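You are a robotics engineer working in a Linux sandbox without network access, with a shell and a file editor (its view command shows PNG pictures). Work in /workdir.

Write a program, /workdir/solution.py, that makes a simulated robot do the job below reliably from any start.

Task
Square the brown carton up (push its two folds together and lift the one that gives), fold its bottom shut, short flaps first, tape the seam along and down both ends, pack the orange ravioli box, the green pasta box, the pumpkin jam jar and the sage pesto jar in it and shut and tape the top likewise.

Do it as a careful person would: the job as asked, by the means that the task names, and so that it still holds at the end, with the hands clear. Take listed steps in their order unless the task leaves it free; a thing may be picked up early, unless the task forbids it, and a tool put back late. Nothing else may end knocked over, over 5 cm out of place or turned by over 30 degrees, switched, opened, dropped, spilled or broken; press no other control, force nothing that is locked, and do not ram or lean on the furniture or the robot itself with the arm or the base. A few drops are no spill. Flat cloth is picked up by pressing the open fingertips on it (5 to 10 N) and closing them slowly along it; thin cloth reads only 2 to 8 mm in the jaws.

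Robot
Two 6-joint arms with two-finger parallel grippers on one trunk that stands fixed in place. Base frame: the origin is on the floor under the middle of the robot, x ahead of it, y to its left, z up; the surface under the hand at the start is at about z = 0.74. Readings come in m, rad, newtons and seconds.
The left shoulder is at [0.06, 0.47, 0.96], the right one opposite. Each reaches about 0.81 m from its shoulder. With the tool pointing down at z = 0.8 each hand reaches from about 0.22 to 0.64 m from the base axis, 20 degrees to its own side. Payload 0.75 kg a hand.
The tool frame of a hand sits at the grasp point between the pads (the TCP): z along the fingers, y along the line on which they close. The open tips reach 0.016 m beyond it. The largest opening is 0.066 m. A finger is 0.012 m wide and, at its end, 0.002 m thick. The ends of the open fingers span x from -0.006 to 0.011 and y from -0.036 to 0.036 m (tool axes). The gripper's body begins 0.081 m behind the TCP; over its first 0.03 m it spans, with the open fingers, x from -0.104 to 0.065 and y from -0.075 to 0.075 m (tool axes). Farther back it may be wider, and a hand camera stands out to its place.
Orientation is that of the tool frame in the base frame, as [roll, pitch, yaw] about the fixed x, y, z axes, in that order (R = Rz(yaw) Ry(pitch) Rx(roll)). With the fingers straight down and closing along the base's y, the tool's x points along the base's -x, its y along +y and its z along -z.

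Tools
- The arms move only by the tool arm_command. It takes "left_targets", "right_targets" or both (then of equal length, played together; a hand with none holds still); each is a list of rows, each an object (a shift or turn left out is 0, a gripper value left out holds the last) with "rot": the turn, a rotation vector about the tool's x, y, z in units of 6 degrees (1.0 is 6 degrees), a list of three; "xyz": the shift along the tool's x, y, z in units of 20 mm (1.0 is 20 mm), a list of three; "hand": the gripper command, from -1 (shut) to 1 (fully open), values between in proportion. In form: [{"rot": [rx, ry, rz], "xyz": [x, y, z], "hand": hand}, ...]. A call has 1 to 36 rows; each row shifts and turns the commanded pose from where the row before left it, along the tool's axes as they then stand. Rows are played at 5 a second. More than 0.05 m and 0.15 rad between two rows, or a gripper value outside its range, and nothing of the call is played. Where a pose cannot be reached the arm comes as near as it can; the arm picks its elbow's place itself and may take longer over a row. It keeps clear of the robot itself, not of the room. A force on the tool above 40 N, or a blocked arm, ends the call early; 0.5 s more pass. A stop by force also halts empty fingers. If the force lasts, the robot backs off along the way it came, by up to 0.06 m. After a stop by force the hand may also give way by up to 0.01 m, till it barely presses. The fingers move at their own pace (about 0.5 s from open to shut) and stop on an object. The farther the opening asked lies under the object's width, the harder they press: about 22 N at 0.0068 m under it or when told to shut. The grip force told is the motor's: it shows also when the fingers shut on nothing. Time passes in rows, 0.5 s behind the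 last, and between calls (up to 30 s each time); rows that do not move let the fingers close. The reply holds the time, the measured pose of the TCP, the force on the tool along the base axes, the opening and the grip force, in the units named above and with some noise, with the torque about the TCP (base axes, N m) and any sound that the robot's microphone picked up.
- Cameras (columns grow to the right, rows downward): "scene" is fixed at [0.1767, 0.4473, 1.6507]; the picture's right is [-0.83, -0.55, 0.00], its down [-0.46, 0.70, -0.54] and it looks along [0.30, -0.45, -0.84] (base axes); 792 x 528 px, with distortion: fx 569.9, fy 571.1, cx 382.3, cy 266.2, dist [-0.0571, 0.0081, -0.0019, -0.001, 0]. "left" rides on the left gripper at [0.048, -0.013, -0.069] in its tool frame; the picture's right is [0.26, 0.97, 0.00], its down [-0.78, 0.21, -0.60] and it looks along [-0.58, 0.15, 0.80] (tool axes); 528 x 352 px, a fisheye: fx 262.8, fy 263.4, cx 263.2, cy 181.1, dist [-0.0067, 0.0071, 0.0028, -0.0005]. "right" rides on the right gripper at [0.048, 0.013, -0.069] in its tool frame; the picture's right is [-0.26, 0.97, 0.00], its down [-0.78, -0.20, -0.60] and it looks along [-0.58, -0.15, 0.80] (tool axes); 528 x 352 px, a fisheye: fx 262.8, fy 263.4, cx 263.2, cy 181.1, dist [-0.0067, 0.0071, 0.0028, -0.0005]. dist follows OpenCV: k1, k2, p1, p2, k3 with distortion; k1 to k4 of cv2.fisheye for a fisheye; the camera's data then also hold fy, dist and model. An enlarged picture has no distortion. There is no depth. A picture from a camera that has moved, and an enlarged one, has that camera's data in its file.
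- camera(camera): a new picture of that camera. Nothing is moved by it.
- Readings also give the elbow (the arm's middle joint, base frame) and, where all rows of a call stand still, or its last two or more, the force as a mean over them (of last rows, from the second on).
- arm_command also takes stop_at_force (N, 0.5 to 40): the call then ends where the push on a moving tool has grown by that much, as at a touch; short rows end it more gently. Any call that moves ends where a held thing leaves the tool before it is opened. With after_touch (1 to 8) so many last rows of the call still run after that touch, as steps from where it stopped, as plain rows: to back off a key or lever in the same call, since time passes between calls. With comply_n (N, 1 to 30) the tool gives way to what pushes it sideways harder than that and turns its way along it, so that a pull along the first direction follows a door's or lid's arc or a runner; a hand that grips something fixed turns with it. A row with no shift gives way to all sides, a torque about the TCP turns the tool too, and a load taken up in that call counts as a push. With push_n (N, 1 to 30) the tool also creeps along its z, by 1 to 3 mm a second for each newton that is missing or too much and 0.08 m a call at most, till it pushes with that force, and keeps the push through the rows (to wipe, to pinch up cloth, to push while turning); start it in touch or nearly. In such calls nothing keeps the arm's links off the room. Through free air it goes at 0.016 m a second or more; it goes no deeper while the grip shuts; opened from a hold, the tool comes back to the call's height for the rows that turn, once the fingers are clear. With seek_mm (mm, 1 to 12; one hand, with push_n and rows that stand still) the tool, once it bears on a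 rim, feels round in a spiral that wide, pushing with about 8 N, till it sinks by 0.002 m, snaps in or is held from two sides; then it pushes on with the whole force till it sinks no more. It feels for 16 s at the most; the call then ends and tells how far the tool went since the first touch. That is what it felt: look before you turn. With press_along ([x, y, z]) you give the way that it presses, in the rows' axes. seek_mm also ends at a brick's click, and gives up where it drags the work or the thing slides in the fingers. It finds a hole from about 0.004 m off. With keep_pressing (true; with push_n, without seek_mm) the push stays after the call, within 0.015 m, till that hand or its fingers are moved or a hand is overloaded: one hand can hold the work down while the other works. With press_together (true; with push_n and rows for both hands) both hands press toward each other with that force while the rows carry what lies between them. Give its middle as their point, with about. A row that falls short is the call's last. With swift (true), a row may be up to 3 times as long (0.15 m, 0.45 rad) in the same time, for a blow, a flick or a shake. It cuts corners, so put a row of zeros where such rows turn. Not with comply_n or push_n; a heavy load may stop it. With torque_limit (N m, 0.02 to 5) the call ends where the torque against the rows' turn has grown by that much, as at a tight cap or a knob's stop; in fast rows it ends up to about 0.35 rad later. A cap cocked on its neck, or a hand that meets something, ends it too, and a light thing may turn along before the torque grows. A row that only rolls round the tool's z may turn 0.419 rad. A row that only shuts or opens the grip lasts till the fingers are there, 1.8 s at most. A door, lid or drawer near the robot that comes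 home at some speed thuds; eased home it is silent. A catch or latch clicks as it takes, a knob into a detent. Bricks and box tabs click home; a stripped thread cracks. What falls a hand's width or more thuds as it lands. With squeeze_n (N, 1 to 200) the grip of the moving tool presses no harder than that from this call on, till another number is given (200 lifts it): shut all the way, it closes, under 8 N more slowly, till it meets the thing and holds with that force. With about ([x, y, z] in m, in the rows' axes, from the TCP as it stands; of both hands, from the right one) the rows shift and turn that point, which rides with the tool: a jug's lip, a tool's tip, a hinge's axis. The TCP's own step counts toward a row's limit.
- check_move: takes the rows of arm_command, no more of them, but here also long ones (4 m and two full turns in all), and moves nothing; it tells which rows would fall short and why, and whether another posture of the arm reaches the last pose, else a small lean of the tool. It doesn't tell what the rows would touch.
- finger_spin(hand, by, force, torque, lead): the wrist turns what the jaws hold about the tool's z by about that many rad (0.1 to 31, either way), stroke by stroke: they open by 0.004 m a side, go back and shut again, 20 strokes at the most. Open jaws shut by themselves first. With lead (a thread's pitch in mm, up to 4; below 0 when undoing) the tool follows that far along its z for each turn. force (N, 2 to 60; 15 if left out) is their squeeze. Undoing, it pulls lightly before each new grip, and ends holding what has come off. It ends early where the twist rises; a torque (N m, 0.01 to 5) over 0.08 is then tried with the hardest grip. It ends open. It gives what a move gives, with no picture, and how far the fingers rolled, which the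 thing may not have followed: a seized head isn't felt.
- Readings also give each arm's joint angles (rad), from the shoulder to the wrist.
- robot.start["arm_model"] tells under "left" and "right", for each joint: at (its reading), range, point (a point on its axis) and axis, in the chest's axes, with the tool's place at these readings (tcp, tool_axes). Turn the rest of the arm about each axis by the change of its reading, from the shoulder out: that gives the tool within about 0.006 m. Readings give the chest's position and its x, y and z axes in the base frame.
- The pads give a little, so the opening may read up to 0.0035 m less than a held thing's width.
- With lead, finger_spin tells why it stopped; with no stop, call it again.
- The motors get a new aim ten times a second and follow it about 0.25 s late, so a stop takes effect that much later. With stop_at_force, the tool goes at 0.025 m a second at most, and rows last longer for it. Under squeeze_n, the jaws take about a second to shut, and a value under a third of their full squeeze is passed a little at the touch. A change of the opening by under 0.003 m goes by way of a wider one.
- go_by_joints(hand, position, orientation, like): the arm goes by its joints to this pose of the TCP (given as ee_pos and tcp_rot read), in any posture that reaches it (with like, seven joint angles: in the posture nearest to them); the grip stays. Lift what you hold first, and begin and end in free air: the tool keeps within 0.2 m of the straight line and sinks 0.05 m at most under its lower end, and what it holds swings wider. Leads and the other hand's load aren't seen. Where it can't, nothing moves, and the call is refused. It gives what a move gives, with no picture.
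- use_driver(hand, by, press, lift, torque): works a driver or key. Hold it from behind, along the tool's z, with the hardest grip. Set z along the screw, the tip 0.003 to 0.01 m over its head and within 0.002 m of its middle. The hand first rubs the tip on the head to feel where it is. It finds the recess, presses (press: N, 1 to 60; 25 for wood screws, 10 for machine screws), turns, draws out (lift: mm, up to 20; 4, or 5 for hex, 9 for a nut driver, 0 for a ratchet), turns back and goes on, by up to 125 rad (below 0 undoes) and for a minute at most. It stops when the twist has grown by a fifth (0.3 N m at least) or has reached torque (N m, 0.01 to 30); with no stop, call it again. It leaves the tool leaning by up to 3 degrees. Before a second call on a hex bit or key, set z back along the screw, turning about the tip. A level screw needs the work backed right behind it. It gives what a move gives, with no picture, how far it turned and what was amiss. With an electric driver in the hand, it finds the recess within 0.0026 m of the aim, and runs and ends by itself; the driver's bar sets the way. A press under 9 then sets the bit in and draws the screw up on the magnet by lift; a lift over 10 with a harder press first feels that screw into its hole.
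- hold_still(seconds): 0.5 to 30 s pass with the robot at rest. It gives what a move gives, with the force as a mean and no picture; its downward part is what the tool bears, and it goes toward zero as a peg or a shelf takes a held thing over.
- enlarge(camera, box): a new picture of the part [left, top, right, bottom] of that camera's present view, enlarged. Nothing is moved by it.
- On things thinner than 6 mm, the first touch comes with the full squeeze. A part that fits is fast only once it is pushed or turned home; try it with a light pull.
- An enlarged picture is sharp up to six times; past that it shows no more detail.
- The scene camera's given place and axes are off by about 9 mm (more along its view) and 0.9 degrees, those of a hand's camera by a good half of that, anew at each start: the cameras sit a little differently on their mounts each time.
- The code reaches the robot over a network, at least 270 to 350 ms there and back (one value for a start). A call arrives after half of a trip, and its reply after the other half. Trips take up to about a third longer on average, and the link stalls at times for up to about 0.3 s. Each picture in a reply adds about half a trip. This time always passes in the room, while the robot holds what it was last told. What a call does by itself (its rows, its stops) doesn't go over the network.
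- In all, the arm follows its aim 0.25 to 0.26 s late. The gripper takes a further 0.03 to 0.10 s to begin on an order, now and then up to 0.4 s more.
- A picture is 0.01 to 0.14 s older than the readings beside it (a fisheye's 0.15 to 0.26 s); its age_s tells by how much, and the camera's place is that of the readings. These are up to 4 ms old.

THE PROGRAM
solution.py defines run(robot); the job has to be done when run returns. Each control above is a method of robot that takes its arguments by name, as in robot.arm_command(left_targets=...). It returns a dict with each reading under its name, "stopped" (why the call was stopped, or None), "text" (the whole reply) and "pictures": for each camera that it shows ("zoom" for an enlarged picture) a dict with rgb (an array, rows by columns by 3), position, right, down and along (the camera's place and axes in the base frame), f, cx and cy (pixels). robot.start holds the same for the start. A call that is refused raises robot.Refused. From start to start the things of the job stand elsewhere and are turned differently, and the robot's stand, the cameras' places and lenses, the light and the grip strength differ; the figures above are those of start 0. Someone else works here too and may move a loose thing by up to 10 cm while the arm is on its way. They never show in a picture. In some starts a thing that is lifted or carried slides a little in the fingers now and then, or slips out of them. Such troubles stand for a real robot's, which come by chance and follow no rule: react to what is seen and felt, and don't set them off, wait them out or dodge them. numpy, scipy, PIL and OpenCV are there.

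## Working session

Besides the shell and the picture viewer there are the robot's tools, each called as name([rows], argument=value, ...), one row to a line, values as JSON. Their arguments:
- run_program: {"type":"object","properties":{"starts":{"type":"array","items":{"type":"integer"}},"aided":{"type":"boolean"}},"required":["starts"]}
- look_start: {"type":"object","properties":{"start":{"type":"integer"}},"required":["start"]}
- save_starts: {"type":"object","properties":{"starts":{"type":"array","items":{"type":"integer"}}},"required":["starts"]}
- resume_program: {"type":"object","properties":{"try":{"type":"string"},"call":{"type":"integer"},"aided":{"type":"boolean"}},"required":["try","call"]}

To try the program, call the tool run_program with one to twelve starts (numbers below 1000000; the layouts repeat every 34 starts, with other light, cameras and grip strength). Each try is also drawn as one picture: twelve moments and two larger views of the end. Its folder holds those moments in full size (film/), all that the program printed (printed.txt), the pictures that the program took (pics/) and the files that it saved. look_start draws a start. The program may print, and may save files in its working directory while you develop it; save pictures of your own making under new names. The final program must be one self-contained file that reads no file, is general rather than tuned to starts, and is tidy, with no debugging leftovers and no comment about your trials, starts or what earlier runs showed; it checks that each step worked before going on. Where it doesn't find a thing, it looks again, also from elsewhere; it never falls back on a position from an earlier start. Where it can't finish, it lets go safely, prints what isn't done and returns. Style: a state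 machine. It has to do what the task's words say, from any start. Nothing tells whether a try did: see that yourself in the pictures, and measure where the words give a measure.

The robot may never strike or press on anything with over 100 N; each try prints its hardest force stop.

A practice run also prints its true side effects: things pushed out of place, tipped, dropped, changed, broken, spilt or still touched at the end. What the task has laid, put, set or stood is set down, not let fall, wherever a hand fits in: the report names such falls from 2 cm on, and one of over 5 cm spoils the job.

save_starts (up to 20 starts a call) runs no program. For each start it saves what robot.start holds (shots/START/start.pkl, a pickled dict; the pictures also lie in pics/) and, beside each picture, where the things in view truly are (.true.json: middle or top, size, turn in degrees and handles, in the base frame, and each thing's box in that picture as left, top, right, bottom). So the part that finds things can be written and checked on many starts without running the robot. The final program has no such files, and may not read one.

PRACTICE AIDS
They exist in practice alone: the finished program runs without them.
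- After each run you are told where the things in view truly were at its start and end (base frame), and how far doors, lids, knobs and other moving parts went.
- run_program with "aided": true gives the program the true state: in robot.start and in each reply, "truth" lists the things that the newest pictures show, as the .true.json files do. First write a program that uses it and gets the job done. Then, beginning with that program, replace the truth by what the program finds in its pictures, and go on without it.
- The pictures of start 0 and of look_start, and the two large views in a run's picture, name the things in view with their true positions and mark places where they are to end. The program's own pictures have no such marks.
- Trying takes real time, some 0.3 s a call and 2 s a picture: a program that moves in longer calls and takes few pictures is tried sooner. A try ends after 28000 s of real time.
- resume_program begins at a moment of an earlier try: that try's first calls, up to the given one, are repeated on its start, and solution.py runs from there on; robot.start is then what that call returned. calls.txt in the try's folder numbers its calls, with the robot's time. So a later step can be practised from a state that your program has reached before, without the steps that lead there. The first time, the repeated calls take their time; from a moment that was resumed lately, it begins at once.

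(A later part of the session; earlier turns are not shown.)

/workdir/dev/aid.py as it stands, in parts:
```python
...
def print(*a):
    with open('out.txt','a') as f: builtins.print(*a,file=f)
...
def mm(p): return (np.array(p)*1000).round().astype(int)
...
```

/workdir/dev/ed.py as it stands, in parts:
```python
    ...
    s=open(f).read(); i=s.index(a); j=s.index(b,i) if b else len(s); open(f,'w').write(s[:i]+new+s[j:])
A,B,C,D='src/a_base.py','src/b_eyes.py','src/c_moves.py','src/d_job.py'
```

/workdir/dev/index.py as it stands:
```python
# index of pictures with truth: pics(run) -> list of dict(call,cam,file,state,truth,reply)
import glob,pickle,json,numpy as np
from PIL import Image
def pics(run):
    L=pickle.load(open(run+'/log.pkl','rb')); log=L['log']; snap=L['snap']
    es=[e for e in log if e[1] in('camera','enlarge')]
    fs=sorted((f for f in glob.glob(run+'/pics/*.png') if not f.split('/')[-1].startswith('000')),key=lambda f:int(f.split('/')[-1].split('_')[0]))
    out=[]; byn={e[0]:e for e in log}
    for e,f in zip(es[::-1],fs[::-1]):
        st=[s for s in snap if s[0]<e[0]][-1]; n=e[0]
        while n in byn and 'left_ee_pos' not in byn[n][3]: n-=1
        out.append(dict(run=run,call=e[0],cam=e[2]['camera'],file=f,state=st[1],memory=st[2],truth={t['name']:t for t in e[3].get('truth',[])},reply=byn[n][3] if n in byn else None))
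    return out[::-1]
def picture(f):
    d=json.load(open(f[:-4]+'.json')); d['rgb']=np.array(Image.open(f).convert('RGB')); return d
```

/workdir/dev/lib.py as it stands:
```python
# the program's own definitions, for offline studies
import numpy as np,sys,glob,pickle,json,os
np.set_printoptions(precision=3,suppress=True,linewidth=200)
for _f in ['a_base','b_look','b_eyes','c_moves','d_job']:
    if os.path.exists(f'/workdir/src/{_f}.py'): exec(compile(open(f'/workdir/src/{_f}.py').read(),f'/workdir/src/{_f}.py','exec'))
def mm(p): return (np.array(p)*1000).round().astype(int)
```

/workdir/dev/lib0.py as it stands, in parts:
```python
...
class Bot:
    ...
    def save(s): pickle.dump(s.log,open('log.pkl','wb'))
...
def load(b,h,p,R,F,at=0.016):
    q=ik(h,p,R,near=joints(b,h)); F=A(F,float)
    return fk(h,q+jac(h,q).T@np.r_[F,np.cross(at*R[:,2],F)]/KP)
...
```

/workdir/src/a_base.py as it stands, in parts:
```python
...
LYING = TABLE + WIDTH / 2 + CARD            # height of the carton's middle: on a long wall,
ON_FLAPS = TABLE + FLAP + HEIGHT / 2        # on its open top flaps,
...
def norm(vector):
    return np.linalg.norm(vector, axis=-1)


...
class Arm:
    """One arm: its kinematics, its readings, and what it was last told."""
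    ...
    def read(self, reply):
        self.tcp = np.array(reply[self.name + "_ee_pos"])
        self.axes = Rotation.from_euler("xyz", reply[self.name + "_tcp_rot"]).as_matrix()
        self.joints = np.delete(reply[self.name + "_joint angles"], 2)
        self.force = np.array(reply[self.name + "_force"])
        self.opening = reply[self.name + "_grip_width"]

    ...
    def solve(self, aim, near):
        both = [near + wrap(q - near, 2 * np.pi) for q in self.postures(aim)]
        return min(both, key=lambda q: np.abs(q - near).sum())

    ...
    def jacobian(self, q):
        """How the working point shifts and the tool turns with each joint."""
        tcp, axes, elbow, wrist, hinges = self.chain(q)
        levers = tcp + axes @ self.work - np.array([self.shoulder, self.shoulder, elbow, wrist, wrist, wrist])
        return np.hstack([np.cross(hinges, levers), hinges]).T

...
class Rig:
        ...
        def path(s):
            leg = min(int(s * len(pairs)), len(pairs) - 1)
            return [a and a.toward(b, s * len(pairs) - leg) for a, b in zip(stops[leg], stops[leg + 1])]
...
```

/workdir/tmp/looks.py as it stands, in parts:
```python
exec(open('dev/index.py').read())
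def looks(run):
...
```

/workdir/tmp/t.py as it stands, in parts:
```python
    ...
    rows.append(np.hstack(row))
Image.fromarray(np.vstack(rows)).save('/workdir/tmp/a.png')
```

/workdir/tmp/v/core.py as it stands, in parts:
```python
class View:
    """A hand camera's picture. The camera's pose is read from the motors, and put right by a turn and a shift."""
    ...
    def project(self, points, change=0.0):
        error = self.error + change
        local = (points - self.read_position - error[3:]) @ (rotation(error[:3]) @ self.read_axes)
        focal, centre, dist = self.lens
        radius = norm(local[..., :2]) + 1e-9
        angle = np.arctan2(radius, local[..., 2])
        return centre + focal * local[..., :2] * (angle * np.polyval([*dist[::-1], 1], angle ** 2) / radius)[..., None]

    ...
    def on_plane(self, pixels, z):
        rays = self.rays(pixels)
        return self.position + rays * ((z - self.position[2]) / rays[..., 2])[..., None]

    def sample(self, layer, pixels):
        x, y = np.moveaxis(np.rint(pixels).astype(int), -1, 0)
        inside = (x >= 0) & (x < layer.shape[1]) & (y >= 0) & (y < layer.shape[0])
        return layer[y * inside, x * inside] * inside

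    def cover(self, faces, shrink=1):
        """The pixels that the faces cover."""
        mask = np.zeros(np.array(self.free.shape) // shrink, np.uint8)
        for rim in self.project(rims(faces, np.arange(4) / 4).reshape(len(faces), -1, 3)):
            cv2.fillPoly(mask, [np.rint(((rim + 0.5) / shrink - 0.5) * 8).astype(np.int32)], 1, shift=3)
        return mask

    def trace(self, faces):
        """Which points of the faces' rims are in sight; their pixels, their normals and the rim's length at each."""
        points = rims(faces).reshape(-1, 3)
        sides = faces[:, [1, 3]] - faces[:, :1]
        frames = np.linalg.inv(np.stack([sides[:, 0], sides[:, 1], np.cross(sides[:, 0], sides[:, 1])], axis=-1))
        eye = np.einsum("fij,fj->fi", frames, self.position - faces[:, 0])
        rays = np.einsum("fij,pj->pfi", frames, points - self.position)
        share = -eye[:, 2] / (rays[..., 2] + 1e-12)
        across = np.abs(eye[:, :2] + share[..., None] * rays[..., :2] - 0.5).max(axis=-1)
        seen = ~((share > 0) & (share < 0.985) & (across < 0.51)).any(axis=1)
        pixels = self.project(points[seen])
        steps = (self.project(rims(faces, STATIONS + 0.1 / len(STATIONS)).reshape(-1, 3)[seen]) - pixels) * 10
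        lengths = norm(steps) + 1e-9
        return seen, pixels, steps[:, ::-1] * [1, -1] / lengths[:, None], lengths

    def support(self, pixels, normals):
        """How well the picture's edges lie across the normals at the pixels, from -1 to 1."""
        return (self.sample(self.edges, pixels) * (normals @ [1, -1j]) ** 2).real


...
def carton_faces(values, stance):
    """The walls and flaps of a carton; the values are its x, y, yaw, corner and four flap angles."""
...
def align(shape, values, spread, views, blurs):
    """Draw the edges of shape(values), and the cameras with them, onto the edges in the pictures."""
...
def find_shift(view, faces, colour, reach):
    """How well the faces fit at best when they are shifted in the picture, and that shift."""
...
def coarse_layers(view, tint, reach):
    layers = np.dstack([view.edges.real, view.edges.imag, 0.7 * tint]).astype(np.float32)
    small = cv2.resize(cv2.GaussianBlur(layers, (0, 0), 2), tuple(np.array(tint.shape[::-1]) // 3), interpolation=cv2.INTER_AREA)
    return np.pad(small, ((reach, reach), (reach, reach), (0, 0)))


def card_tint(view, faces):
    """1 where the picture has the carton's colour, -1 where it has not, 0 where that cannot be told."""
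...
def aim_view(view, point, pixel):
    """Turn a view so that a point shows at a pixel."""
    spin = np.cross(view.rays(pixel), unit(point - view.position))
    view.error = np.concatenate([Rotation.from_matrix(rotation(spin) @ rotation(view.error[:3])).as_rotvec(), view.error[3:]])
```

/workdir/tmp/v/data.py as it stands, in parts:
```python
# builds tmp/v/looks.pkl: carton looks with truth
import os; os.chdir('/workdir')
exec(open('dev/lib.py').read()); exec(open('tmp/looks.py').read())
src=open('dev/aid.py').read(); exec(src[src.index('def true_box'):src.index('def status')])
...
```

```bash
cd /workdir && cat > tmp/v/common.py <<'E'
import os; os.chdir('/workdir'); os.environ['OMP_NUM_THREADS']='1'; os.environ['OPENBLAS_NUM_THREADS']='1'
exec(open('dev/lib.py').read()); exec(open('dev/index.py').read())
from scipy.linalg import block_diag
import time; cv2.setNumThreads(1)
if not os.path.exists('src/b_eyes.py'): exec(open('tmp/v/core.py').read())
LOOKS=[o for o in pickle.load(open('tmp/v/looks.pkl','rb')) if not(o['call']==7 and o['state']=='survey')]
def draw(view,rgb,faces,col=(0,255,0),k=2):
    im=cv2.resize(rgb,None,fx=k,fy=k,interpolation=cv2.INTER_CUBIC)
    for p in view.trace(faces)[1]: cv2.circle(im,tuple(np.rint((p+0.5)*k-0.5).astype(int).tolist()),1,col,-1)
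    return im
def crop(view,im,faces,size=230,k=2):
    c=view.project(faces.reshape(-1,3).mean(0)); x,y=(np.clip(c-size/2,0,np.array(view.free.shape[::-1])-size)*k).astype(int)
    return im[y:y+size*k,x:x+size*k]
def sheet(ims,cols,labels=None,f='tmp/a.png'):
    h,w=ims[0].shape[:2]; W=np.zeros((h*((len(ims)+cols-1)//cols),w*cols,3),np.uint8)
    for j,im in enumerate(ims):
        im=np.ascontiguousarray(im)
        if labels: cv2.putText(im,labels[j],(3,14),0,0.5,(0,255,255),1)
        W[j//cols*h:j//cols*h+im.shape[0],j%cols*w:j%cols*w+im.shape[1]]=im
    Image.fromarray(W).save(f)
E
cat > tmp/v/t1.py <<'E'
exec(open('/workdir/tmp/v/common.py').read())
from multiprocessing import Pool
def one(a):
    o,cam=a; pic=picture(o['files'][cam]); v=View(pic); v.bias=np.zeros(6); v.trust=np.diag(1/np.array([0.1]*3+[0.03]*3)**2)
    shape=lambda p:carton_faces(p,o['stance']); F=shape(o['values']); c=F.reshape(-1,3).mean(0)
    tint=card_tint(v,F); L=coarse_layers(v,tint,16)
    for _ in range(2):
        s,sh=find_shift(v,F,L,16); aim_view(v,c,v.project(c)+sh)
    align(shape,o['values'],[1e-5,1e-5]+[1e-2]*6,[v],[4,4,3,3,2,2,2,1.5,1.5,1.2,1.2,1.2,1,1,1,1])
    _,px,n,l=v.trace(F); sup=(v.support(px,n)*l).sum()/l.sum()
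    return v.error,sup,v.table,crop(v,draw(v,pic['rgb'],F),F)
jobs=[(o,c) for o in LOOKS for c in('left','right') if c in o['files']]
t=time.time()
with Pool(2) as p: R=p.map(one,jobs,8)
print(time.time()-t,len(jobs))
pickle.dump([(o['run'],o['call'],c,r[0],r[1],r[2]) for (o,c),r in zip(jobs,R)],open('tmp/v/camerr.pkl','wb'))
sup=np.array([r[1] for r in R]); print(np.percentile(sup,[0,1,5,25,50,75,100]))
rng=np.random.default_rng(0); ids=list(np.argsort(sup)[:4])+list(rng.choice(len(R),12))
sheet([R[i][3] for i in ids],4,[f"{jobs[i][0]['run']} {jobs[i][0]['call']} {jobs[i][1]} {sup[i]:.2f}" for i in ids])
E
python3 tmp/v/t1.py
```

```text
86.32045030593872 1130
[0.14  0.363 0.403 0.483 0.545 0.603 0.88 ]
```

View /workdir/tmp/a.png

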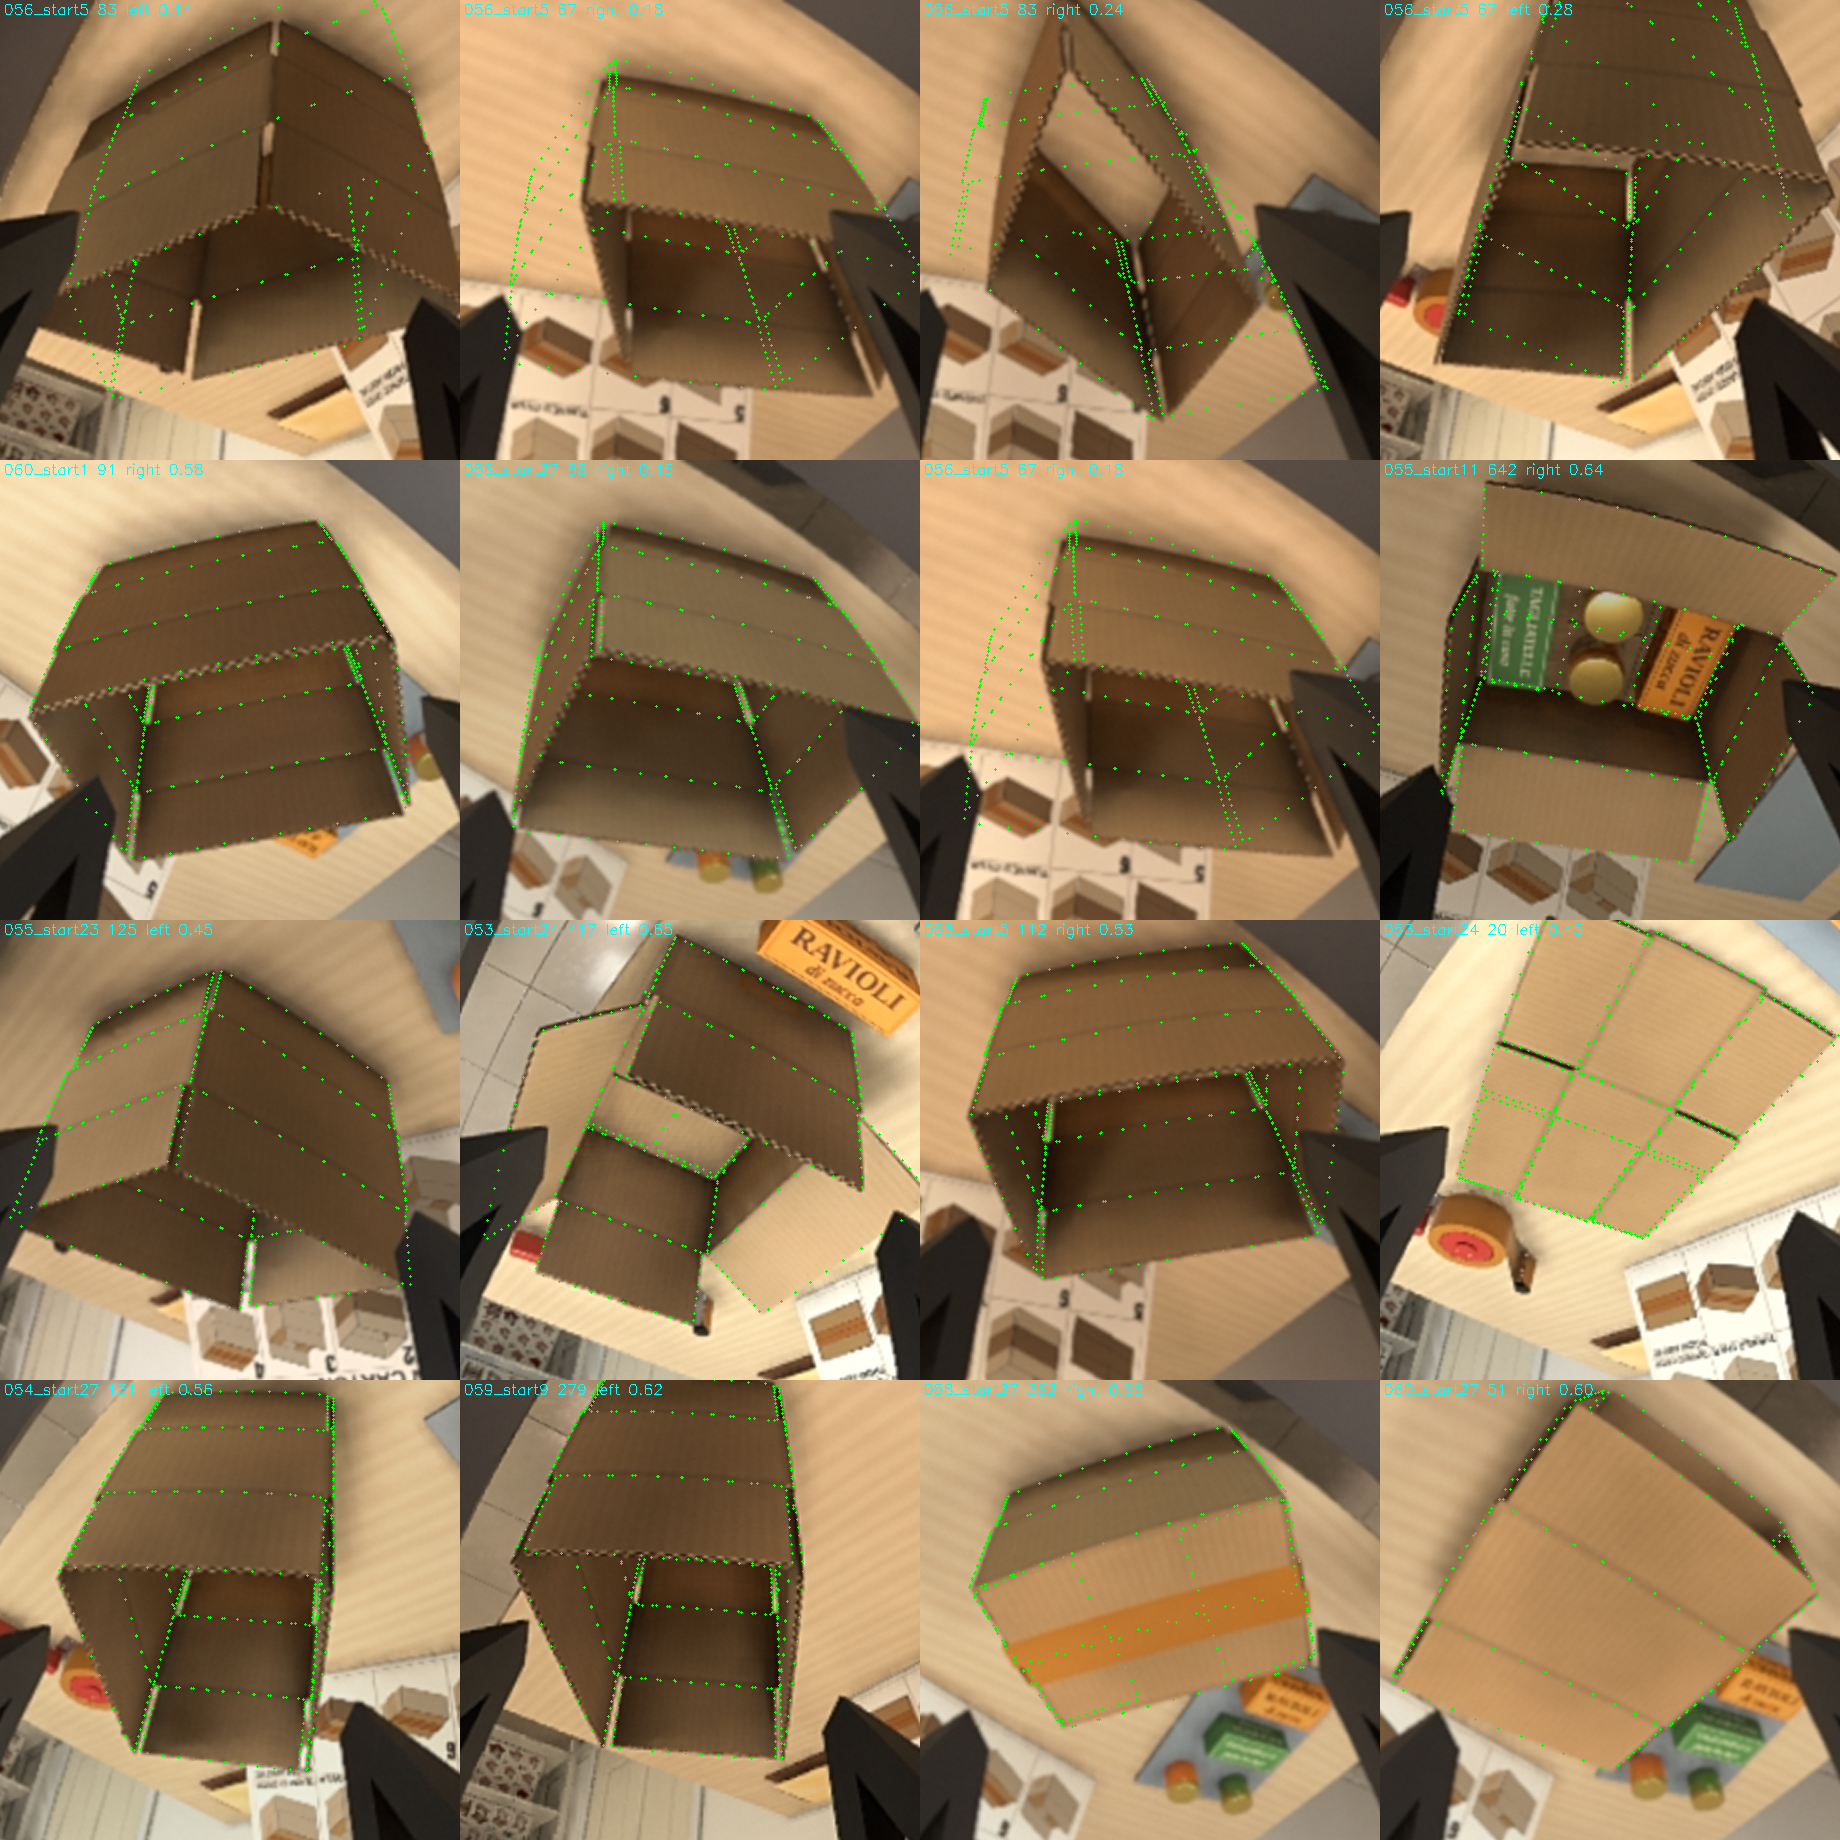

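```bash
cd /workdir && sed -i 's/share < 0.985/share < 0.996/' tmp/v/core.py && python3 tmp/v/t1.py && cat > tmp/v/t2.py <<'E'
exec(open('/workdir/tmp/v/common.py').read())
E=pickle.load(open('tmp/v/camerr.pkl','rb')); LK={(o['run'],o['call']):o for o in LOOKS}
rows=[]
for run,call,cam,e,sup,tab in E:
    if sup<0.35: continue
    o=LK[run,call]; a=Arm(cam); a.read(o['reply']); a.work=np.array([0.048,-0.013*a.side,-0.069]); J=a.jacobian(a.joints)
    rows.append(dict(start=o['start'],cam=cam,e=e,J=np.vstack([J[3:],J[:3]]),R=a.axes,q=a.joints,o=o,tab=tab))
for cam in('left','right'):
  for s in sorted({r['start'] for r in rows}):
    e=np.array([r['e'] for r in rows if r['start']==s and r['cam']==cam and r['o']['stance']==ON_FLAPS])
    if len(e)>2: print(cam,s,len(e),np.degrees(e[:,:3].mean(0)).round(1),mm(e[:,3:].mean(0)),'sd',np.degrees(e[:,:3].std(0)).round(1),mm(e[:,3:].std(0)),'table',np.percentile([r['tab'] for r in rows if r['start']==s and r['cam']==cam],[0,50,100]).round(2))
for s,cam in((0,'left'),(14,'right')):
  for r in rows:
    if r['start']==s and r['cam']==cam and r['o']['run'].startswith('060'): print(r['o']['state'],np.degrees(r['e'][:3]).round(1),mm(r['e'][3:]),'dq',np.degrees(np.linalg.solve(r['J'],r['e'])).round(1),r['q'].round(2))
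pickle.dump(rows,open('tmp/v/rows.pkl','wb'))
E
python3 tmp/v/t2.py
```

```text
83.39038300514221 1130
[0.132 0.39  0.437 0.517 0.564 0.624 0.896]
left 0 32 [ 1.3 -0.   0.1] [ 4 -1 -8] sd [0.7 1.2 0.4] [5 4 6] table [0.4  0.41 0.41]
left 1 35 [-0.8 -0.3 -2.1] [-7 10  0] sd [0.4 0.3 0.4] [2 3 3] table [0.35 0.36 0.37]
left 3 25 [-0.4 -1.9  4.4] [  0 -11  -2] sd [0.3 0.4 0.5] [3 2 2] table [0.3  0.35 0.39]
left 5 37 [ 2.5 -1.2 -2.5] [ 8  2 -4] sd [0.5 0.4 0.5] [3 3 3] table [0.51 0.52 0.53]
left 9 39 [-0.2 -3.1 -0.4] [-5  4  1] sd [0.3 0.3 0.3] [2 2 3] table [0.47 0.49 0.49]
left 11 9 [ 0.2 -0.3 -0.9] [ 2  6 -4] sd [0.5 0.3 0.6] [4 4 2] table [0.4  0.44 0.45]
left 14 34 [-1.7 -0.4 -2.8] [ 3 -4 -5] sd [0.4 0.3 0.3] [2 2 2] table [0.32 0.39 0.48]
left 19 6 [-1.7  1.3  0.2] [-1 -6  0] sd [0.5 0.3 0.4] [3 3 3] table [0.46 0.47 0.49]
left 23 32 [-1.5 -1.4  0.4] [  0 -10  -4] sd [0.3 1.4 0.6] [6 3 6] table [0.44 0.45 0.45]
left 24 23 [ 2.8  1.1 -1.1] [11  6 -3] sd [0.3 0.3 0.3] [2 1 3] table [0.3  0.32 0.34]
left 27 35 [-3.3  2.1  1.2] [-11  10   2] sd [0.3 0.4 0.4] [3 2 3] table [0.38 0.4  0.41]
right 0 37 [ 1.8  3.3 -0.6] [ 0 -2 -5] sd [0.6 0.7 0.7] [4 4 5] table [0.35 0.36 0.37]
right 1 41 [1.9 2.  4.2] [-6 -2  2] sd [0.5 0.6 0.5] [5 4 3] table [0.33 0.36 0.37]
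right 3 28 [-0.9 -1.7 -1.5] [  4   4 -16] sd [0.5 0.5 0.4] [4 4 2] table [0.25 0.31 0.4 ]
right 5 40 [ 2.4  2.6 -0.4] [-7  1  0] sd [0.6 0.5 0.7] [3 4 3] table [0.54 0.54 0.55]
right 9 41 [-0.3 -1.3 -3.8] [  5  10 -13] sd [0.4 0.5 0.4] [3 3 3] table [0.44 0.45 0.45]
right 11 10 [-0.2 -0.2  2.3] [ 2 -2 -7] sd [0.4 0.6 0.5] [5 3 2] table [0.45 0.45 0.46]
right 14 42 [ 1.   4.7 -5. ] [ 1 -6 -5] sd [0.6 0.6 0.8] [4 4 4] table [0.3  0.38 0.41]
right 19 6 [-2.7 -5.1  1.9] [-4 -1 -2] sd [1.  0.4 0.4] [6 5 2] table [0.46 0.49 0.49]
right 23 38 [-0.5  1.8 -2.5] [ 6 -1 -7] sd [0.5 0.5 0.7] [3 4 4] table [0.45 0.45 0.45]
right 24 24 [ 0.6  0.7 -2.3] [-4  4  0] sd [0.6 0.6 0.6] [4 4 4] table [0.3  0.37 0.38]
right 27 40 [0.5 1.4 0.8] [-1 -3 -9] sd [0.5 0.5 0.5] [3 3 3] table [0.4  0.42 0.42]
survey [ 0.6  0.6 -0.3] [ 13   6 -15] dq [-2.1 -0.3  3.3  1.2 -2.4 -2.3] [ 1.18  0.23  1.2  -0.04  1.37  0.07]
draw_near [ 1.  -0.1 -0.3] [  5   3 -15] dq [-0.6  0.   2.8 -0.2 -2.  -0.9] [ 1.08  0.27  1.17 -0.02  1.3   0.06]
square_up [ 1.5 -0.1 -0.4] [ 5 -1 -9] dq [-0.2  1.2 -0.1 -0.6  0.2 -0.7] [ 1.03  0.26  1.15 -0.02  1.32  0.04]
line_up [ 1.4  3.5 -1.3] [18  7  7] dq [-3.6  2.3 -4.8  4.8  5.2 -4.4] [ 1.14  0.22  1.12 -0.03  1.31  0.05]
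line_up [1.4 0.1 0.3] [ 5 -2 -8] dq [-0.4  1.1  0.  -0.4  0.2 -0.2] [ 1.14  0.2   1.11 -0.02  1.37  0.04]
line_up [1.7 0.3 0.3] [ 6 -4 -7] dq [-0.3  1.9 -1.4 -0.4  1.1 -0.1] [ 1.14  0.15  1.21 -0.02  1.28  0.05]
fold_short_flap [1.9 0.1 0.3] [ 6 -5 -6] dq [-0.2  2.2 -2.  -0.7  1.6 -0.1] [ 1.15  0.19  1.15 -0.02  1.3   0.04]
fold_short_flap [2.  0.1 0.2] [ 4 -5 -5] dq [ 0.   2.1 -2.1 -0.8  1.9  0.1] [ 1.15  0.16  1.23 -0.03  1.22  0.05]
return_gun [ 1.3 -0.6  0.4] [  0   1 -12] dq [ 0.3 -0.2  2.6 -1.3 -1.4  0.6] [ 1.19  0.2   1.14 -0.08  1.32  0.09]
turn_over [ 1.7 -0.7 -0.1] [  5  -5 -12] dq [-0.   1.6 -0.1 -1.2 -0.2 -0.4] [ 1.18  0.21  1.18 -0.03  1.23  0.06]
spread_flap [ 1.7  0.1 -0.4] [ 9 -7 -8] dq [-0.5  2.9 -2.9 -0.2  1.6 -1.1] [ 1.17  0.31  1.19 -0.02  1.18  0.05]
spread_flap [ 1.9 -0.4 -0.2] [ 5 -7 -6] dq [ 0.1  2.7 -3.  -1.   1.9 -0.3] [ 1.16  0.32  1.16 -0.02  1.2   0.05]
survey [ 0.3  6.2 -5.3] [12 -3  8] dq [-6.4  2.9 -3.2  4.8  4.4  0.2] [ 0.8  -0.43  1.72 -0.01  1.69  0.13]
square_up [ 0.8  5.  -5.1] [  3 -10  -6] dq [-3.7 -1.   2.6  4.2  0.4  2.4] [ 1.02 -0.12  1.47 -0.02  1.54  0.06]
line_up [ 0.9  4.5 -4.7] [ 1 -6 -7] dq [-3.9 -0.6  2.3  3.8  0.6  2.5] [ 0.86 -0.35  1.49 -0.02  1.77  0.08]
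line_up [ 0.5  5.  -5.6] [-2 -2 -1] dq [-3.   0.2  0.4  3.5  2.1  4.1] [ 0.92 -0.39  1.56 -0.03  1.71  0.09]
line_up [ 0.5  5.1 -5.4] [ 1 -3 -2] dq [-3.7  0.4  0.4  3.8  2.1  3.2] [ 0.92 -0.4   1.57 -0.03  1.71  0.08]
line_up [ 1.5  4.5 -4.7] [ -2 -12  -4] dq [-4.5 -1.9  2.7  4.4  0.9  2. ] [ 0.9  -0.35  1.51 -0.03  1.77  0.08]
fold_short_flap [ 0.6  5.  -5.3] [ 2 -4 -2] dq [-4.3  0.2  0.7  4.   1.8  2.8] [ 0.9  -0.39  1.52 -0.02  1.78  0.1 ]
fold_short_flap [ 1.1  4.7 -4.8] [-2 -8 -3] dq [-4.1 -0.9  1.7  4.1  1.4  2.5] [ 0.89 -0.39  1.52 -0.02  1.77  0.1 ]
fold_far_flap [ 0.8  4.5 -5.3] [ 0 -6 -4] dq [-3.9 -0.5  1.7  3.7  1.2  2.9] [ 0.91 -0.38  1.53 -0.03  1.77  0.08]
hold_flaps [ 0.5  4.5 -5.5] [ 1 -2 -8] dq [-3.5 -0.1  2.2  3.4  0.5  3.5] [ 0.91 -0.39  1.54 -0.03  1.78  0.1 ]
return_gun [ 1.1  4.5 -4. ] [  2 -10  -5] dq [-5.  -0.9  2.1  4.4  0.8  0.8] [ 0.91 -0.37  1.54 -0.04  1.76  0.11]
turn_over [ 2.8  3.6 -3.6] [  1 -17 -16] dq [-6.3 -3.3  6.3  5.2 -2.4 -0.4] [ 0.77 -0.34  1.46 -0.03  1.82  0.11]
spread_flap [ 0.2  4.5 -6.8] [-5  9  2] dq [ 0.1  1.6 -1.3  1.7  3.   7.4] [ 0.76 -0.42  1.76 -0.02  1.57  0.1 ]
spread_flap [-0.3  4.5 -7.3] [-5 14  5] dq [ 1.3  2.3 -2.4  0.8  3.7  8.9] [ 0.74 -0.45  1.82 -0.02  1.54  0.09]
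```

```bash
cd /workdir && cat >> tmp/v/core.py <<'E'


def merit(view, faces):
    """How well the faces' edges and their cover agree with a picture."""
    _, pixels, normals, lengths = view.trace(faces)
    found = view.support(pixels[:, None] + np.arange(-1, 2)[:, None] * normals[:, None], normals[:, None]).max(axis=1)
    return (lengths * (found - 0.45 * view.sample(view.free, pixels))).sum() + 0.06 * (view.tint * view.cover(faces)).sum()


def fit_carton(views, values, stance, yaws, corners, scan):
    def shape(values):
        return carton_faces(values, stance)
    values, reach = np.array(values, float), 30
    for view in views:
        view.error = view.bias.copy()
        view.tint = card_tint(view, shape(values))
        view.layers = coarse_layers(view, view.tint, reach)
    for rounds in ([(yaw, corner) for yaw in yaws for corner in corners],
                   [(yaw, corner) for yaw in (-8, -4, 0, 4, 8) for corner in ((-6, 0, 6) if len(corners) > 1 else (0,))]):
        options = [values + [0, 0, yaw, corner, 0, 0, 0, 0] for yaw, corner in rounds if 0 < values[3] + corner < 150]
        fits = [[find_shift(view, faces, view.layers, reach) for view in views] for faces in map(shape, options)]
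        best = np.argmax([sum(score for score, _ in fit) for fit in fits])
        values = options[best]
        middle = shape(values)[::3].mean(axis=(0, 1))
        pixels = [view.project(middle) + shift for view, (_, shift) in zip(views, fits[best])]
        middle = np.mean([view.on_plane(pixel, middle[2]) for view, pixel in zip(views, pixels)], axis=0)
        values[:2] = middle[:2]
    for view, pixel in zip(views, pixels):
        aim_view(view, middle, pixel)
    spread = [0.05, 0.05, 15, 15 if len(corners) > 1 else 0.5, *[8 if scan else 1] * 4]
    values = align(shape, values, spread, views, [4, 4, 3, 3, 2, 2, 2])
    for flap in scan:
        options = [np.where(np.arange(8) == 4 + flap, angle, values) for angle in range(-100, 101, 4)]
        values = max(options, key=lambda option: sum(merit(view, shape(option)) for view in views) - 0.1 * abs(option - values).sum())
    return align(shape, values, spread, views, [2, 2, 1.5, 1.5, 1.2, 1.2, 1, 1, 1])
E
cat > tmp/v/t3.py <<'E'
exec(open('/workdir/tmp/v/common.py').read())
from multiprocessing import Pool
def one(i):
    o=LOOKS[i]; rng=np.random.default_rng(i); pics={c:picture(o['files'][c]) for c in('left','right') if c in o['files']}; V=[View(p) for p in pics.values()]
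    for v in V: v.bias=np.array([0,0,0,0,0,-0.004]); v.trust=np.diag(1/np.array([0.045]*3+[0.006]*3)**2)
    T=o['values']; flat=T[3]<12; ly=o['stance']==LYING
    g=T+rng.normal(size=8)*[0.015,0.015,12 if flat else 6,0 if flat else 7,*[0 if ly else 12]*4]
    t=time.time(); r=fit_carton(V,g,o['stance'],range(-30,31,10),(0,) if flat else (-15,0,15),[] if ly else [2,3,0,1]); t=time.time()-t
    F=carton_faces(r,o['stance']); sup=[]
    for v in V: _,px,n,l=v.trace(F); sup.append((v.support(px,n)*l).sum()/l.sum())
    return r,r-T,min(sup),t,[crop(v,draw(v,p['rgb'],F),F) for v,p in zip(V,pics.values())],[v.error for v in V]
ids=list(range(0,len(LOOKS),int(sys.argv[1])))
with Pool(2) as p: R=p.map(one,ids,4)
pickle.dump((ids,R),open('tmp/v/res.pkl','wb'))
E
cat > tmp/v/rep.py <<'E'
exec(open('/workdir/tmp/v/common.py').read())
ids,R=pickle.load(open('tmp/v/res.pkl','rb')); S=np.array([1000,1000,1,1,1,1,1,1])
D=np.array([r[1] for r in R])*S; print('time',np.mean([r[3] for r in R]))
kind=lambda o:('flat' if o['values'][3]<12 else 'lying') if o['stance']==LYING else ('onflaps' if o['stance']==ON_FLAPS else 'upright')+('1' if 'left' not in o['files'] else '')
bad=(np.abs(D)>[15,15,4,4,10,10,10,10]).any(1)
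for k in sorted({kind(LOOKS[i]) for i in ids}):
    m=np.array([kind(LOOKS[i])==k for i in ids]); d=D[m&~bad]
    if len(d): print(f'{k:9}',m.sum(),'bad',(m&bad).sum(),'mean',d.mean(0).round(1),'sd',d.std(0).round(1))
ims=[];lab=[]
for j in np.flatnonzero(bad):
    o=LOOKS[ids[j]]; print(ids[j],o['run'],o['call'],o['state'],(o['values']*S).round().astype(int),D[j].round().astype(int),round(R[j][2],2))
    if len(ims)<16 and not o['run']=='056_start5': ims+=(R[j][4]*2)[:2]; lab+=[str(ids[j])]*2
if ims: sheet(ims,4,lab)
E
python3 tmp/v/t3.py 3 && python3 tmp/v/rep.py
```

```text
time 0.753501435931848
flat      33 bad 2 mean [ 0.6  0.4  0.7  0.2 -0.2  0.2  0.1 -0.1] sd [4.7 7.  1.6 0.1 0.1 0.1 0.1 0.1]
lying     12 bad 4 mean [-1.5 -2.5  0.9  0.5 -0.   0.   0.   0. ] sd [4.6 7.9 1.6 1.  0.1 0.2 0.1 0.1]
onflaps   106 bad 23 mean [-0.3 -1.   0.5  0.3  0.6 -0.   0.2  0.6] sd [6.6 7.2 1.5 0.7 2.2 2.4 2.1 2.3]
onflaps1  14 bad 12 mean [-5.1  1.3  0.5 -0.6 -1.2  0.7  5.8  9.7] sd [3.5 9.9 3.  0.2 0.4 0.7 3.8 0.3]
upright   31 bad 8 mean [ 1.9 -1.3  1.9 -0.2 -0.5  0.7 -0.1  0.1] sd [5.4 6.1 1.3 1.9 2.  1.5 1.1 1.4]
18 053_start24 325 turn_over [ 382 -212    5   91   90   90   90   90] [-2  2  2  0 -1  8 10 10] 0.72
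30 053_start27 45 stand_up [ 407 -108   -4   64    0    0    0    0] [  6 -24  -2   0   0   0   0   0] 0.49
45 053_start5 288 turn_over [ 316 -118   39   91   90   90   90   90] [ 7 -2  2  0 18 10  6 10] 0.66
90 054_start23 93 true_up [ 374 -153   10   91    0   -1    0    0] [-11   8  -1   0   1  30   2   0] 0.44
96 054_start27 78 square_up [412 -99  -5  67   0   0   0   0] [  8 -15  -2   1   0   1   0   0] 0.57
108 055_start0 79 true_up [ 381 -123   14   79    0   -1    0    0] [  1 -20   3   5  -1  33 -12   0] 0.45
114 055_start0 186 hold_flaps [ 395 -141   52   89   90   89   90   90] [  5  -1   2  -1  -2  -1 -83   6] 0.54
117 055_start0 370 turn_over [ 388 -212    8   89   90   90   90   90] [-1  7  1  0 21  7 10 10] 0.59
120 055_start0 435 next_good [ 466 -201   16   89  -48  -13   -1   -1] [ 0  7  1  1 -1 58  1 -1] 0.62
123 055_start0 513 next_good [ 465 -174   14   89  -47  -14   -1   -1] [ 1  8  1  1 -1 59  1 -1] 0.57
126 055_start0 596 next_good [ 466 -172   14   89  -47  -12   -1   -1] [ 1  7  1  1 -1 56  1 -1] 0.57
144 055_start11 388 turn_over [ 390 -214    8   90   90   90   90   90] [ -9  -4   0  -1   3 -21  -8  10] 0.66
159 055_start11 901 return_gun [ 379 -146   51   89   90   90   90   90] [-3 -4 -1  1 18  8  6  6] 0.79
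168 055_start14 177 hold_flaps [ 422 -138   54   92   46   90   90   90] [ -8  23   6  -1   4   4 -88 -64] 0.61
174 055_start23 92 true_up [ 374 -152    9   91   -5   -1    0    0] [-6  5 -1  0 -1 34  1  0] 0.41
177 055_start23 125 fold_long_flaps [ 434 -178 -261   61   -2    0    1    1] [-9  6 -1  1  5 -2  2 38] 0.42
204 055_start27 91 square_up [390 -64   3  72   0   0   0   0] [ 10 -23  -1   0   0   1   1   0] 0.49
231 055_start5 344 return_gun [ 349 -144   50   90   90   90   90   90] [  4   3   2   2 -28 -16  10   2] 0.63
240 055_start9 114 line_up [ 398 -134   46   90    0    0    0    0] [-22   6   3   1   1  -1  18  -2] 0.47
246 056_start0 81 line_up [ 393 -146   12   80    0   -1    0    0] [ 14 -13   1   4  -6  35  -3   7] 0.31
261 056_start19 115 line_up [ 366 -132   72   66    1    1    0    1] [-24  13  -4  10  -2   7  30  -8] 0.39
285 056_start3 3 survey [ 380 -127  -16    2    0    0    0    0] [-16  -2  -1   0   0   0   0   0] 0.43
294 056_start5 83 line_up [ 348 -139  -22   59    1   -1    1    1] [  1 -23 -40 -17  -8 -15   1   8] 0.19
318 058_start0 587 return_gun [ 386 -194   44   92   90   90   90   90] [ 4  1  1 -1 18 11 10 10] 0.57
321 058_start0 644 spread_flap [ 403 -215   11   92    0  -59    1    1] [ 3  3  1 -4 -2  0  0  0] 0.62
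336 058_start1 250 hold_flaps [ 359 -155   49   91   90   90   90   90] [ 22 -20  -3   0  -1 -47 -82 -62] 0.63
351 058_start14 199 hold_flaps [ 422 -126   56   88    1   53  108   89] [-25  28   7  -1   4  -4 -17   2] 0.56
375 058_start27 185 hold_flaps [ 362 -152   49   92   89   90   90   90] [  4  -3  -1  -1   1 -46  -2 -64] 0.56
378 058_start27 421 spread_flap [ 392 -212   10   92    1    0    0    0] [ -6 -11   0  -5   3   0   0   4] 0.61
381 058_start3 55 square_up [380 -76  -6   2   0   0   0   0] [-21  -4  -1   0   0   0   0   0] 0.45
423 059_start1 175 fold_far_flap [ 371 -182   52   90    1   90   90   90] [ 22 -21  -4  -1   2   0   6   9] 0.6
426 059_start1 507 turn_over [ 402 -214    7   90   90   90   90   90] [  6 -10   0   0  -2   1  10  10] 0.67
435 059_start14 127 fold_short_flap [ 352 -176   45   89    1   -1    0   79] [ 2 15  2  0 -1  1  3  0] 0.58
438 059_start14 201 hold_flaps [ 356 -160   47   90   90   90   90   90] [-5 14  7 -2 -1 -1 -7  6] 0.63
447 059_start23 106 line_up [ 357 -150   11   87    0   -1    0    0] [ 2  4  0  0 -3 30  1 -1] 0.38
453 059_start27 48 square_up [ 402 -113   -6   61    0    0    0    0] [  8 -16  -2   1   0   0   0   0] 0.58
462 059_start3 207 fold_far_flap [ 354 -141   53   92    1   37  125   83] [-23  -2   1   0   5  -1 -21  -3] 0.44
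483 060_start0 141 fold_short_flap [ 392 -182   40   87   -1   -1   79   73] [15 -8  1 -1 -4 -1 -9 -9] 0.54
486 060_start0 424 return_gun [ 392 -184   40   88   90   90   90   90] [ 4  0  0  0 18 12 10 10] 0.58
489 060_start0 481 spread_flap [ 400 -212   11   88   -1  -60    0    0] [ 4  4  1  4 -2  1  0  0] 0.61
495 060_start1 106 line_up [ 366 -173   45   85    0    0    0    0] [-17  14   0  22   1  -1   5  -4] 0.34
507 060_start14 69 line_up [ 344 -108    6   81    0   -1    0    0] [-17  10   4   0   8  -2   0   3] 0.39
513 060_start14 176 fold_far_flap [ 350 -170   41   88    1   90   90   90] [-7 15  6  0  1 -1 -9 10] 0.6
522 060_start23 79 line_up [ 356 -152   12   85    0   -1    0    0] [-6  6  3  1 -2 28  0  0] 0.31
528 060_start23 200 hold_flaps [ 355 -166   44   88   90   90   90   90] [ -9   8   3   1  -3  -1 -74 -68] 0.67
555 060_start3 251 hold_flaps [ 356 -173   47   88   90   90   90   90] [-18   1   1   1  -4  -2  10   2] 0.71
558 060_start3 487 spread_flap [ 353 -197   14   88    0    1    0    0] [-26   1  -3   6  10  -5   2  -4] 0.5
570 060_start5 415 return_gun [ 314 -126   43   91   90   90   90   90] [-1  3  2  0 18  5 10 10] 0.72
585 060_start9 246 hold_flaps [ 358 -160   45   88   78   75   89   89] [-16   2   4   0  -2   0 -74   3] 0.75
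```

```bash
cd /workdir && cat > tmp/v/t4.py <<'E'
exec(open('/workdir/tmp/v/common.py').read())
rows=pickle.load(open('tmp/v/rows.pkl','rb'))
sk=lambda a:np.array([[0,-a[2],a[1]],[a[2],0,-a[0]],[-a[1],a[0],0]])
A=[];B=[];W=[]
for cam in('left','right'):
  for s in sorted({r['start'] for r in rows}):
    rr=[r for r in rows if r['start']==s and r['cam']==cam and r['o']['stance']==ON_FLAPS]
    w=np.median([r['R'].T@r['e'][:3] for r in rr],0); t=np.median([r['R'].T@r['e'][3:] for r in rr],0); sd=1 if cam=='left' else -1
    print(cam,s,np.degrees(w).round(1),mm(t),'tcp',mm(t+np.cross(w,[-0.048,0.013*sd,0.069])),'dq',np.degrees(np.median([np.linalg.solve(r['J'],r['e']) for r in rr],0)).round(1))
    A.append(np.hstack([sk(w),np.eye(3)])); B.append(t); W.append(w)
x,*_=np.linalg.lstsq(np.vstack(A),np.concatenate(B),rcond=None); print('lever,bias',mm(x)); print('sd before',np.std(B,0)*1000,'after',(np.concatenate(B)-np.vstack(A)@x).reshape(-1,3).std(0)*1000,'rot',np.degrees(np.mean(W,0)),np.degrees(np.std(W,0)))
# residual of the miss at the carton, for per-start models
def miss_rows(r):
    a=Arm(r['cam']); a.read(r['o']['reply']); p=a.tcp+a.axes@[0.048,-0.013*a.side,-0.069]
    c=np.array([*r['o']['values'][:2],0.745 if r['o']['values'][3]<12 else r['o']['stance']]); M=np.hstack([-sk(c-p),np.eye(3)])
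    return np.vstack([M,0.1*np.hstack([np.eye(3),np.zeros((3,3))])])
for name in('base','tool','joint','both'):
    res=[]
    for cam in('left','right'):
      for s in sorted({r['start'] for r in rows}):
        rr=[r for r in rows if r['start']==s and r['cam']==cam]
        basis=lambda r:{'base':np.eye(6),'tool':block_diag(r['R'],r['R']),'joint':r['J'],'both':np.hstack([r['J'],block_diag(r['R'],r['R'])])}[name]
        A=np.array([miss_rows(r)@basis(r) for r in rr]); b=np.array([miss_rows(r)@r['e'] for r in rr]); w=np.ones(len(rr))
        for _ in range(5):
            x=np.linalg.lstsq((A*w[:,None,None]).reshape(-1,A.shape[-1]),(b*w[:,None]).ravel(),rcond=1e-3)[0]; d=b-A@x; w=1/np.sqrt(1+(norm(d)/0.004)**2)
        res+=list(d)
    print(name,'mad',(1.48*np.median(np.abs(res),0)*1000).round(2))
E
python3 tmp/v/t4.py
```

```text
left 0 [-0.8  1.2  0.2] [1 3 9] tcp [ 2  4 10] dq [-0.2  1.  -0.  -0.7  0.1 -0.1]
left 1 [ 1.  -0.8  1.8] [11 -2 -6] tcp [10 -5 -6] dq [ 0.2 -3.   4.3  0.9 -2.1 -1.8]
left 3 [-3.3 -1.1 -3.4] [-8 -5  5] tcp [-9  2  4] dq [ 1.5  1.4 -1.6 -4.1 -0.9  5.4]
left 5 [-0.9  1.7  3.3] [1 9 4] tcp [2 7 5] dq [-0.7  1.2 -1.  -0.5  1.5 -3.7]
left 9 [-2.3 -1.5  1.5] [ 5 -2 -3] tcp [ 3 -1 -5] dq [ 1.3 -1.9  2.2 -3.  -1.8  0.3]
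left 11 [0.3 0.1 1.1] [5 7 2] tcp [4 6 2] dq [-0.9 -0.9  1.6  0.8 -0.6 -2. ]
left 14 [ 1.5 -1.6  2.4] [-3  0  6] tcp [-6 -3  4] dq [-0.3  0.2  0.7  1.5 -2.5 -2.9]
left 19 [ 1.7 -0.8 -1.1] [-6 -4  2] tcp [-6 -5  2] dq [-0.1  0.9 -1.1  1.8 -0.7  0.5]
left 23 [-1.1 -2.1 -0.1] [-7 -6  9] tcp [-9 -5  7] dq [ 1.2  0.8  0.2 -1.7 -3.1  1.7]
left 24 [0.2 3.  1.2] [ 1 13  3] tcp [ 4 12  5] dq [-1.8  1.5 -1.7  1.3  3.2 -3.2]
left 27 [ 2.5 -2.1 -2.5] [12 -5 -7] tcp [10 -6 -8] dq [-0.2 -4.2  5.6  2.4 -3.7  1.7]
right 0 [-3.4  1.5  1.6] [ 1 -1  3] tcp [3 1 5] dq [-2.7  0.1  0.7  4.1  0.5 -0.6]
right 1 [-3.6  0.  -3.5] [ 5  3 -4] tcp [ 5 11 -3] dq [-0.3 -0.8  0.4  3.7  0.2 -3.3]
right 3 [ 2.  -0.6  1. ] [-1  0 17] tcp [-1 -4 16] dq [ 0.7 -0.5  3.6 -2.3 -3.5  1.6]
right 5 [-3.4 -0.1  1.2] [ 5  6 -2] tcp [ 5  9 -1] dq [-0.6 -1.1  0.8  3.6 -0.1  1.4]
right 9 [ 2.1 -0.5  3.4] [-8  4 15] tcp [-8 -1 14] dq [ 1.2  0.8  1.9 -2.4 -3.   4.4]
right 11 [-0.4 -0.1 -2.3] [ 3 -3  7] tcp [ 2 -1  7] dq [-0.5 -0.7  1.9  0.5 -1.2 -2.7]
right 14 [-2.7  2.7  5.8] [ 5 -5  2] tcp [ 9 -6  5] dq [-4.  -0.6  1.5  4.   1.3  2.6]
right 19 [ 4.9 -1.8 -3.2] [5 1 0] tcp [ 2 -2 -3] dq [ 3.8 -1.3  1.1 -5.9 -1.1 -0.1]
right 23 [-0.3  1.7  2.7] [-2 -5  7] tcp [ 1 -7  8] dq [-2.2  0.6  0.7  1.   0.3  0.7]
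right 24 [-0.3  0.1  2.4] [ 1  6 -1] tcp [ 2  4 -1] dq [ 0.8 -0.2 -0.1 -0.   0.5  2.9]
right 27 [-1.3  0.7 -0.4] [ 4 -1  7] tcp [5 1 8] dq [-0.9 -0.9  2.6  1.7 -1.1 -1.1]
lever,bias [ 8 15  3  2  0  3]
sd before [5.353 5.076 6.081] after [5.339 5.025 6.063] rot [-0.347 -0.011  0.598] [2.195 1.449 2.404]
base mad [1.6  1.61 2.56 1.03 0.91 0.87]
tool mad [1.39 1.37 2.35 1.02 0.9  0.88]
joint mad [1.25 1.35 2.4  1.08 0.97 0.88]
both mad [1.06 1.13 2.04 1.02 0.88 0.8 ]
```

```bash
cd /workdir && cat > tmp/v/show.py <<'E'
exec(open('/workdir/tmp/v/common.py').read())
ids,R=pickle.load(open('tmp/v/res.pkl','rb')); ims=[];lab=[]
for i in map(int,sys.argv[1:]): ims+=(R[ids.index(i)][4]*2)[:2]; lab+=[str(i)]*2
sheet(ims,4,lab)
E
python3 tmp/v/show.py 90 120 495 507 558 240 204 381
```

```text
(no output)
```

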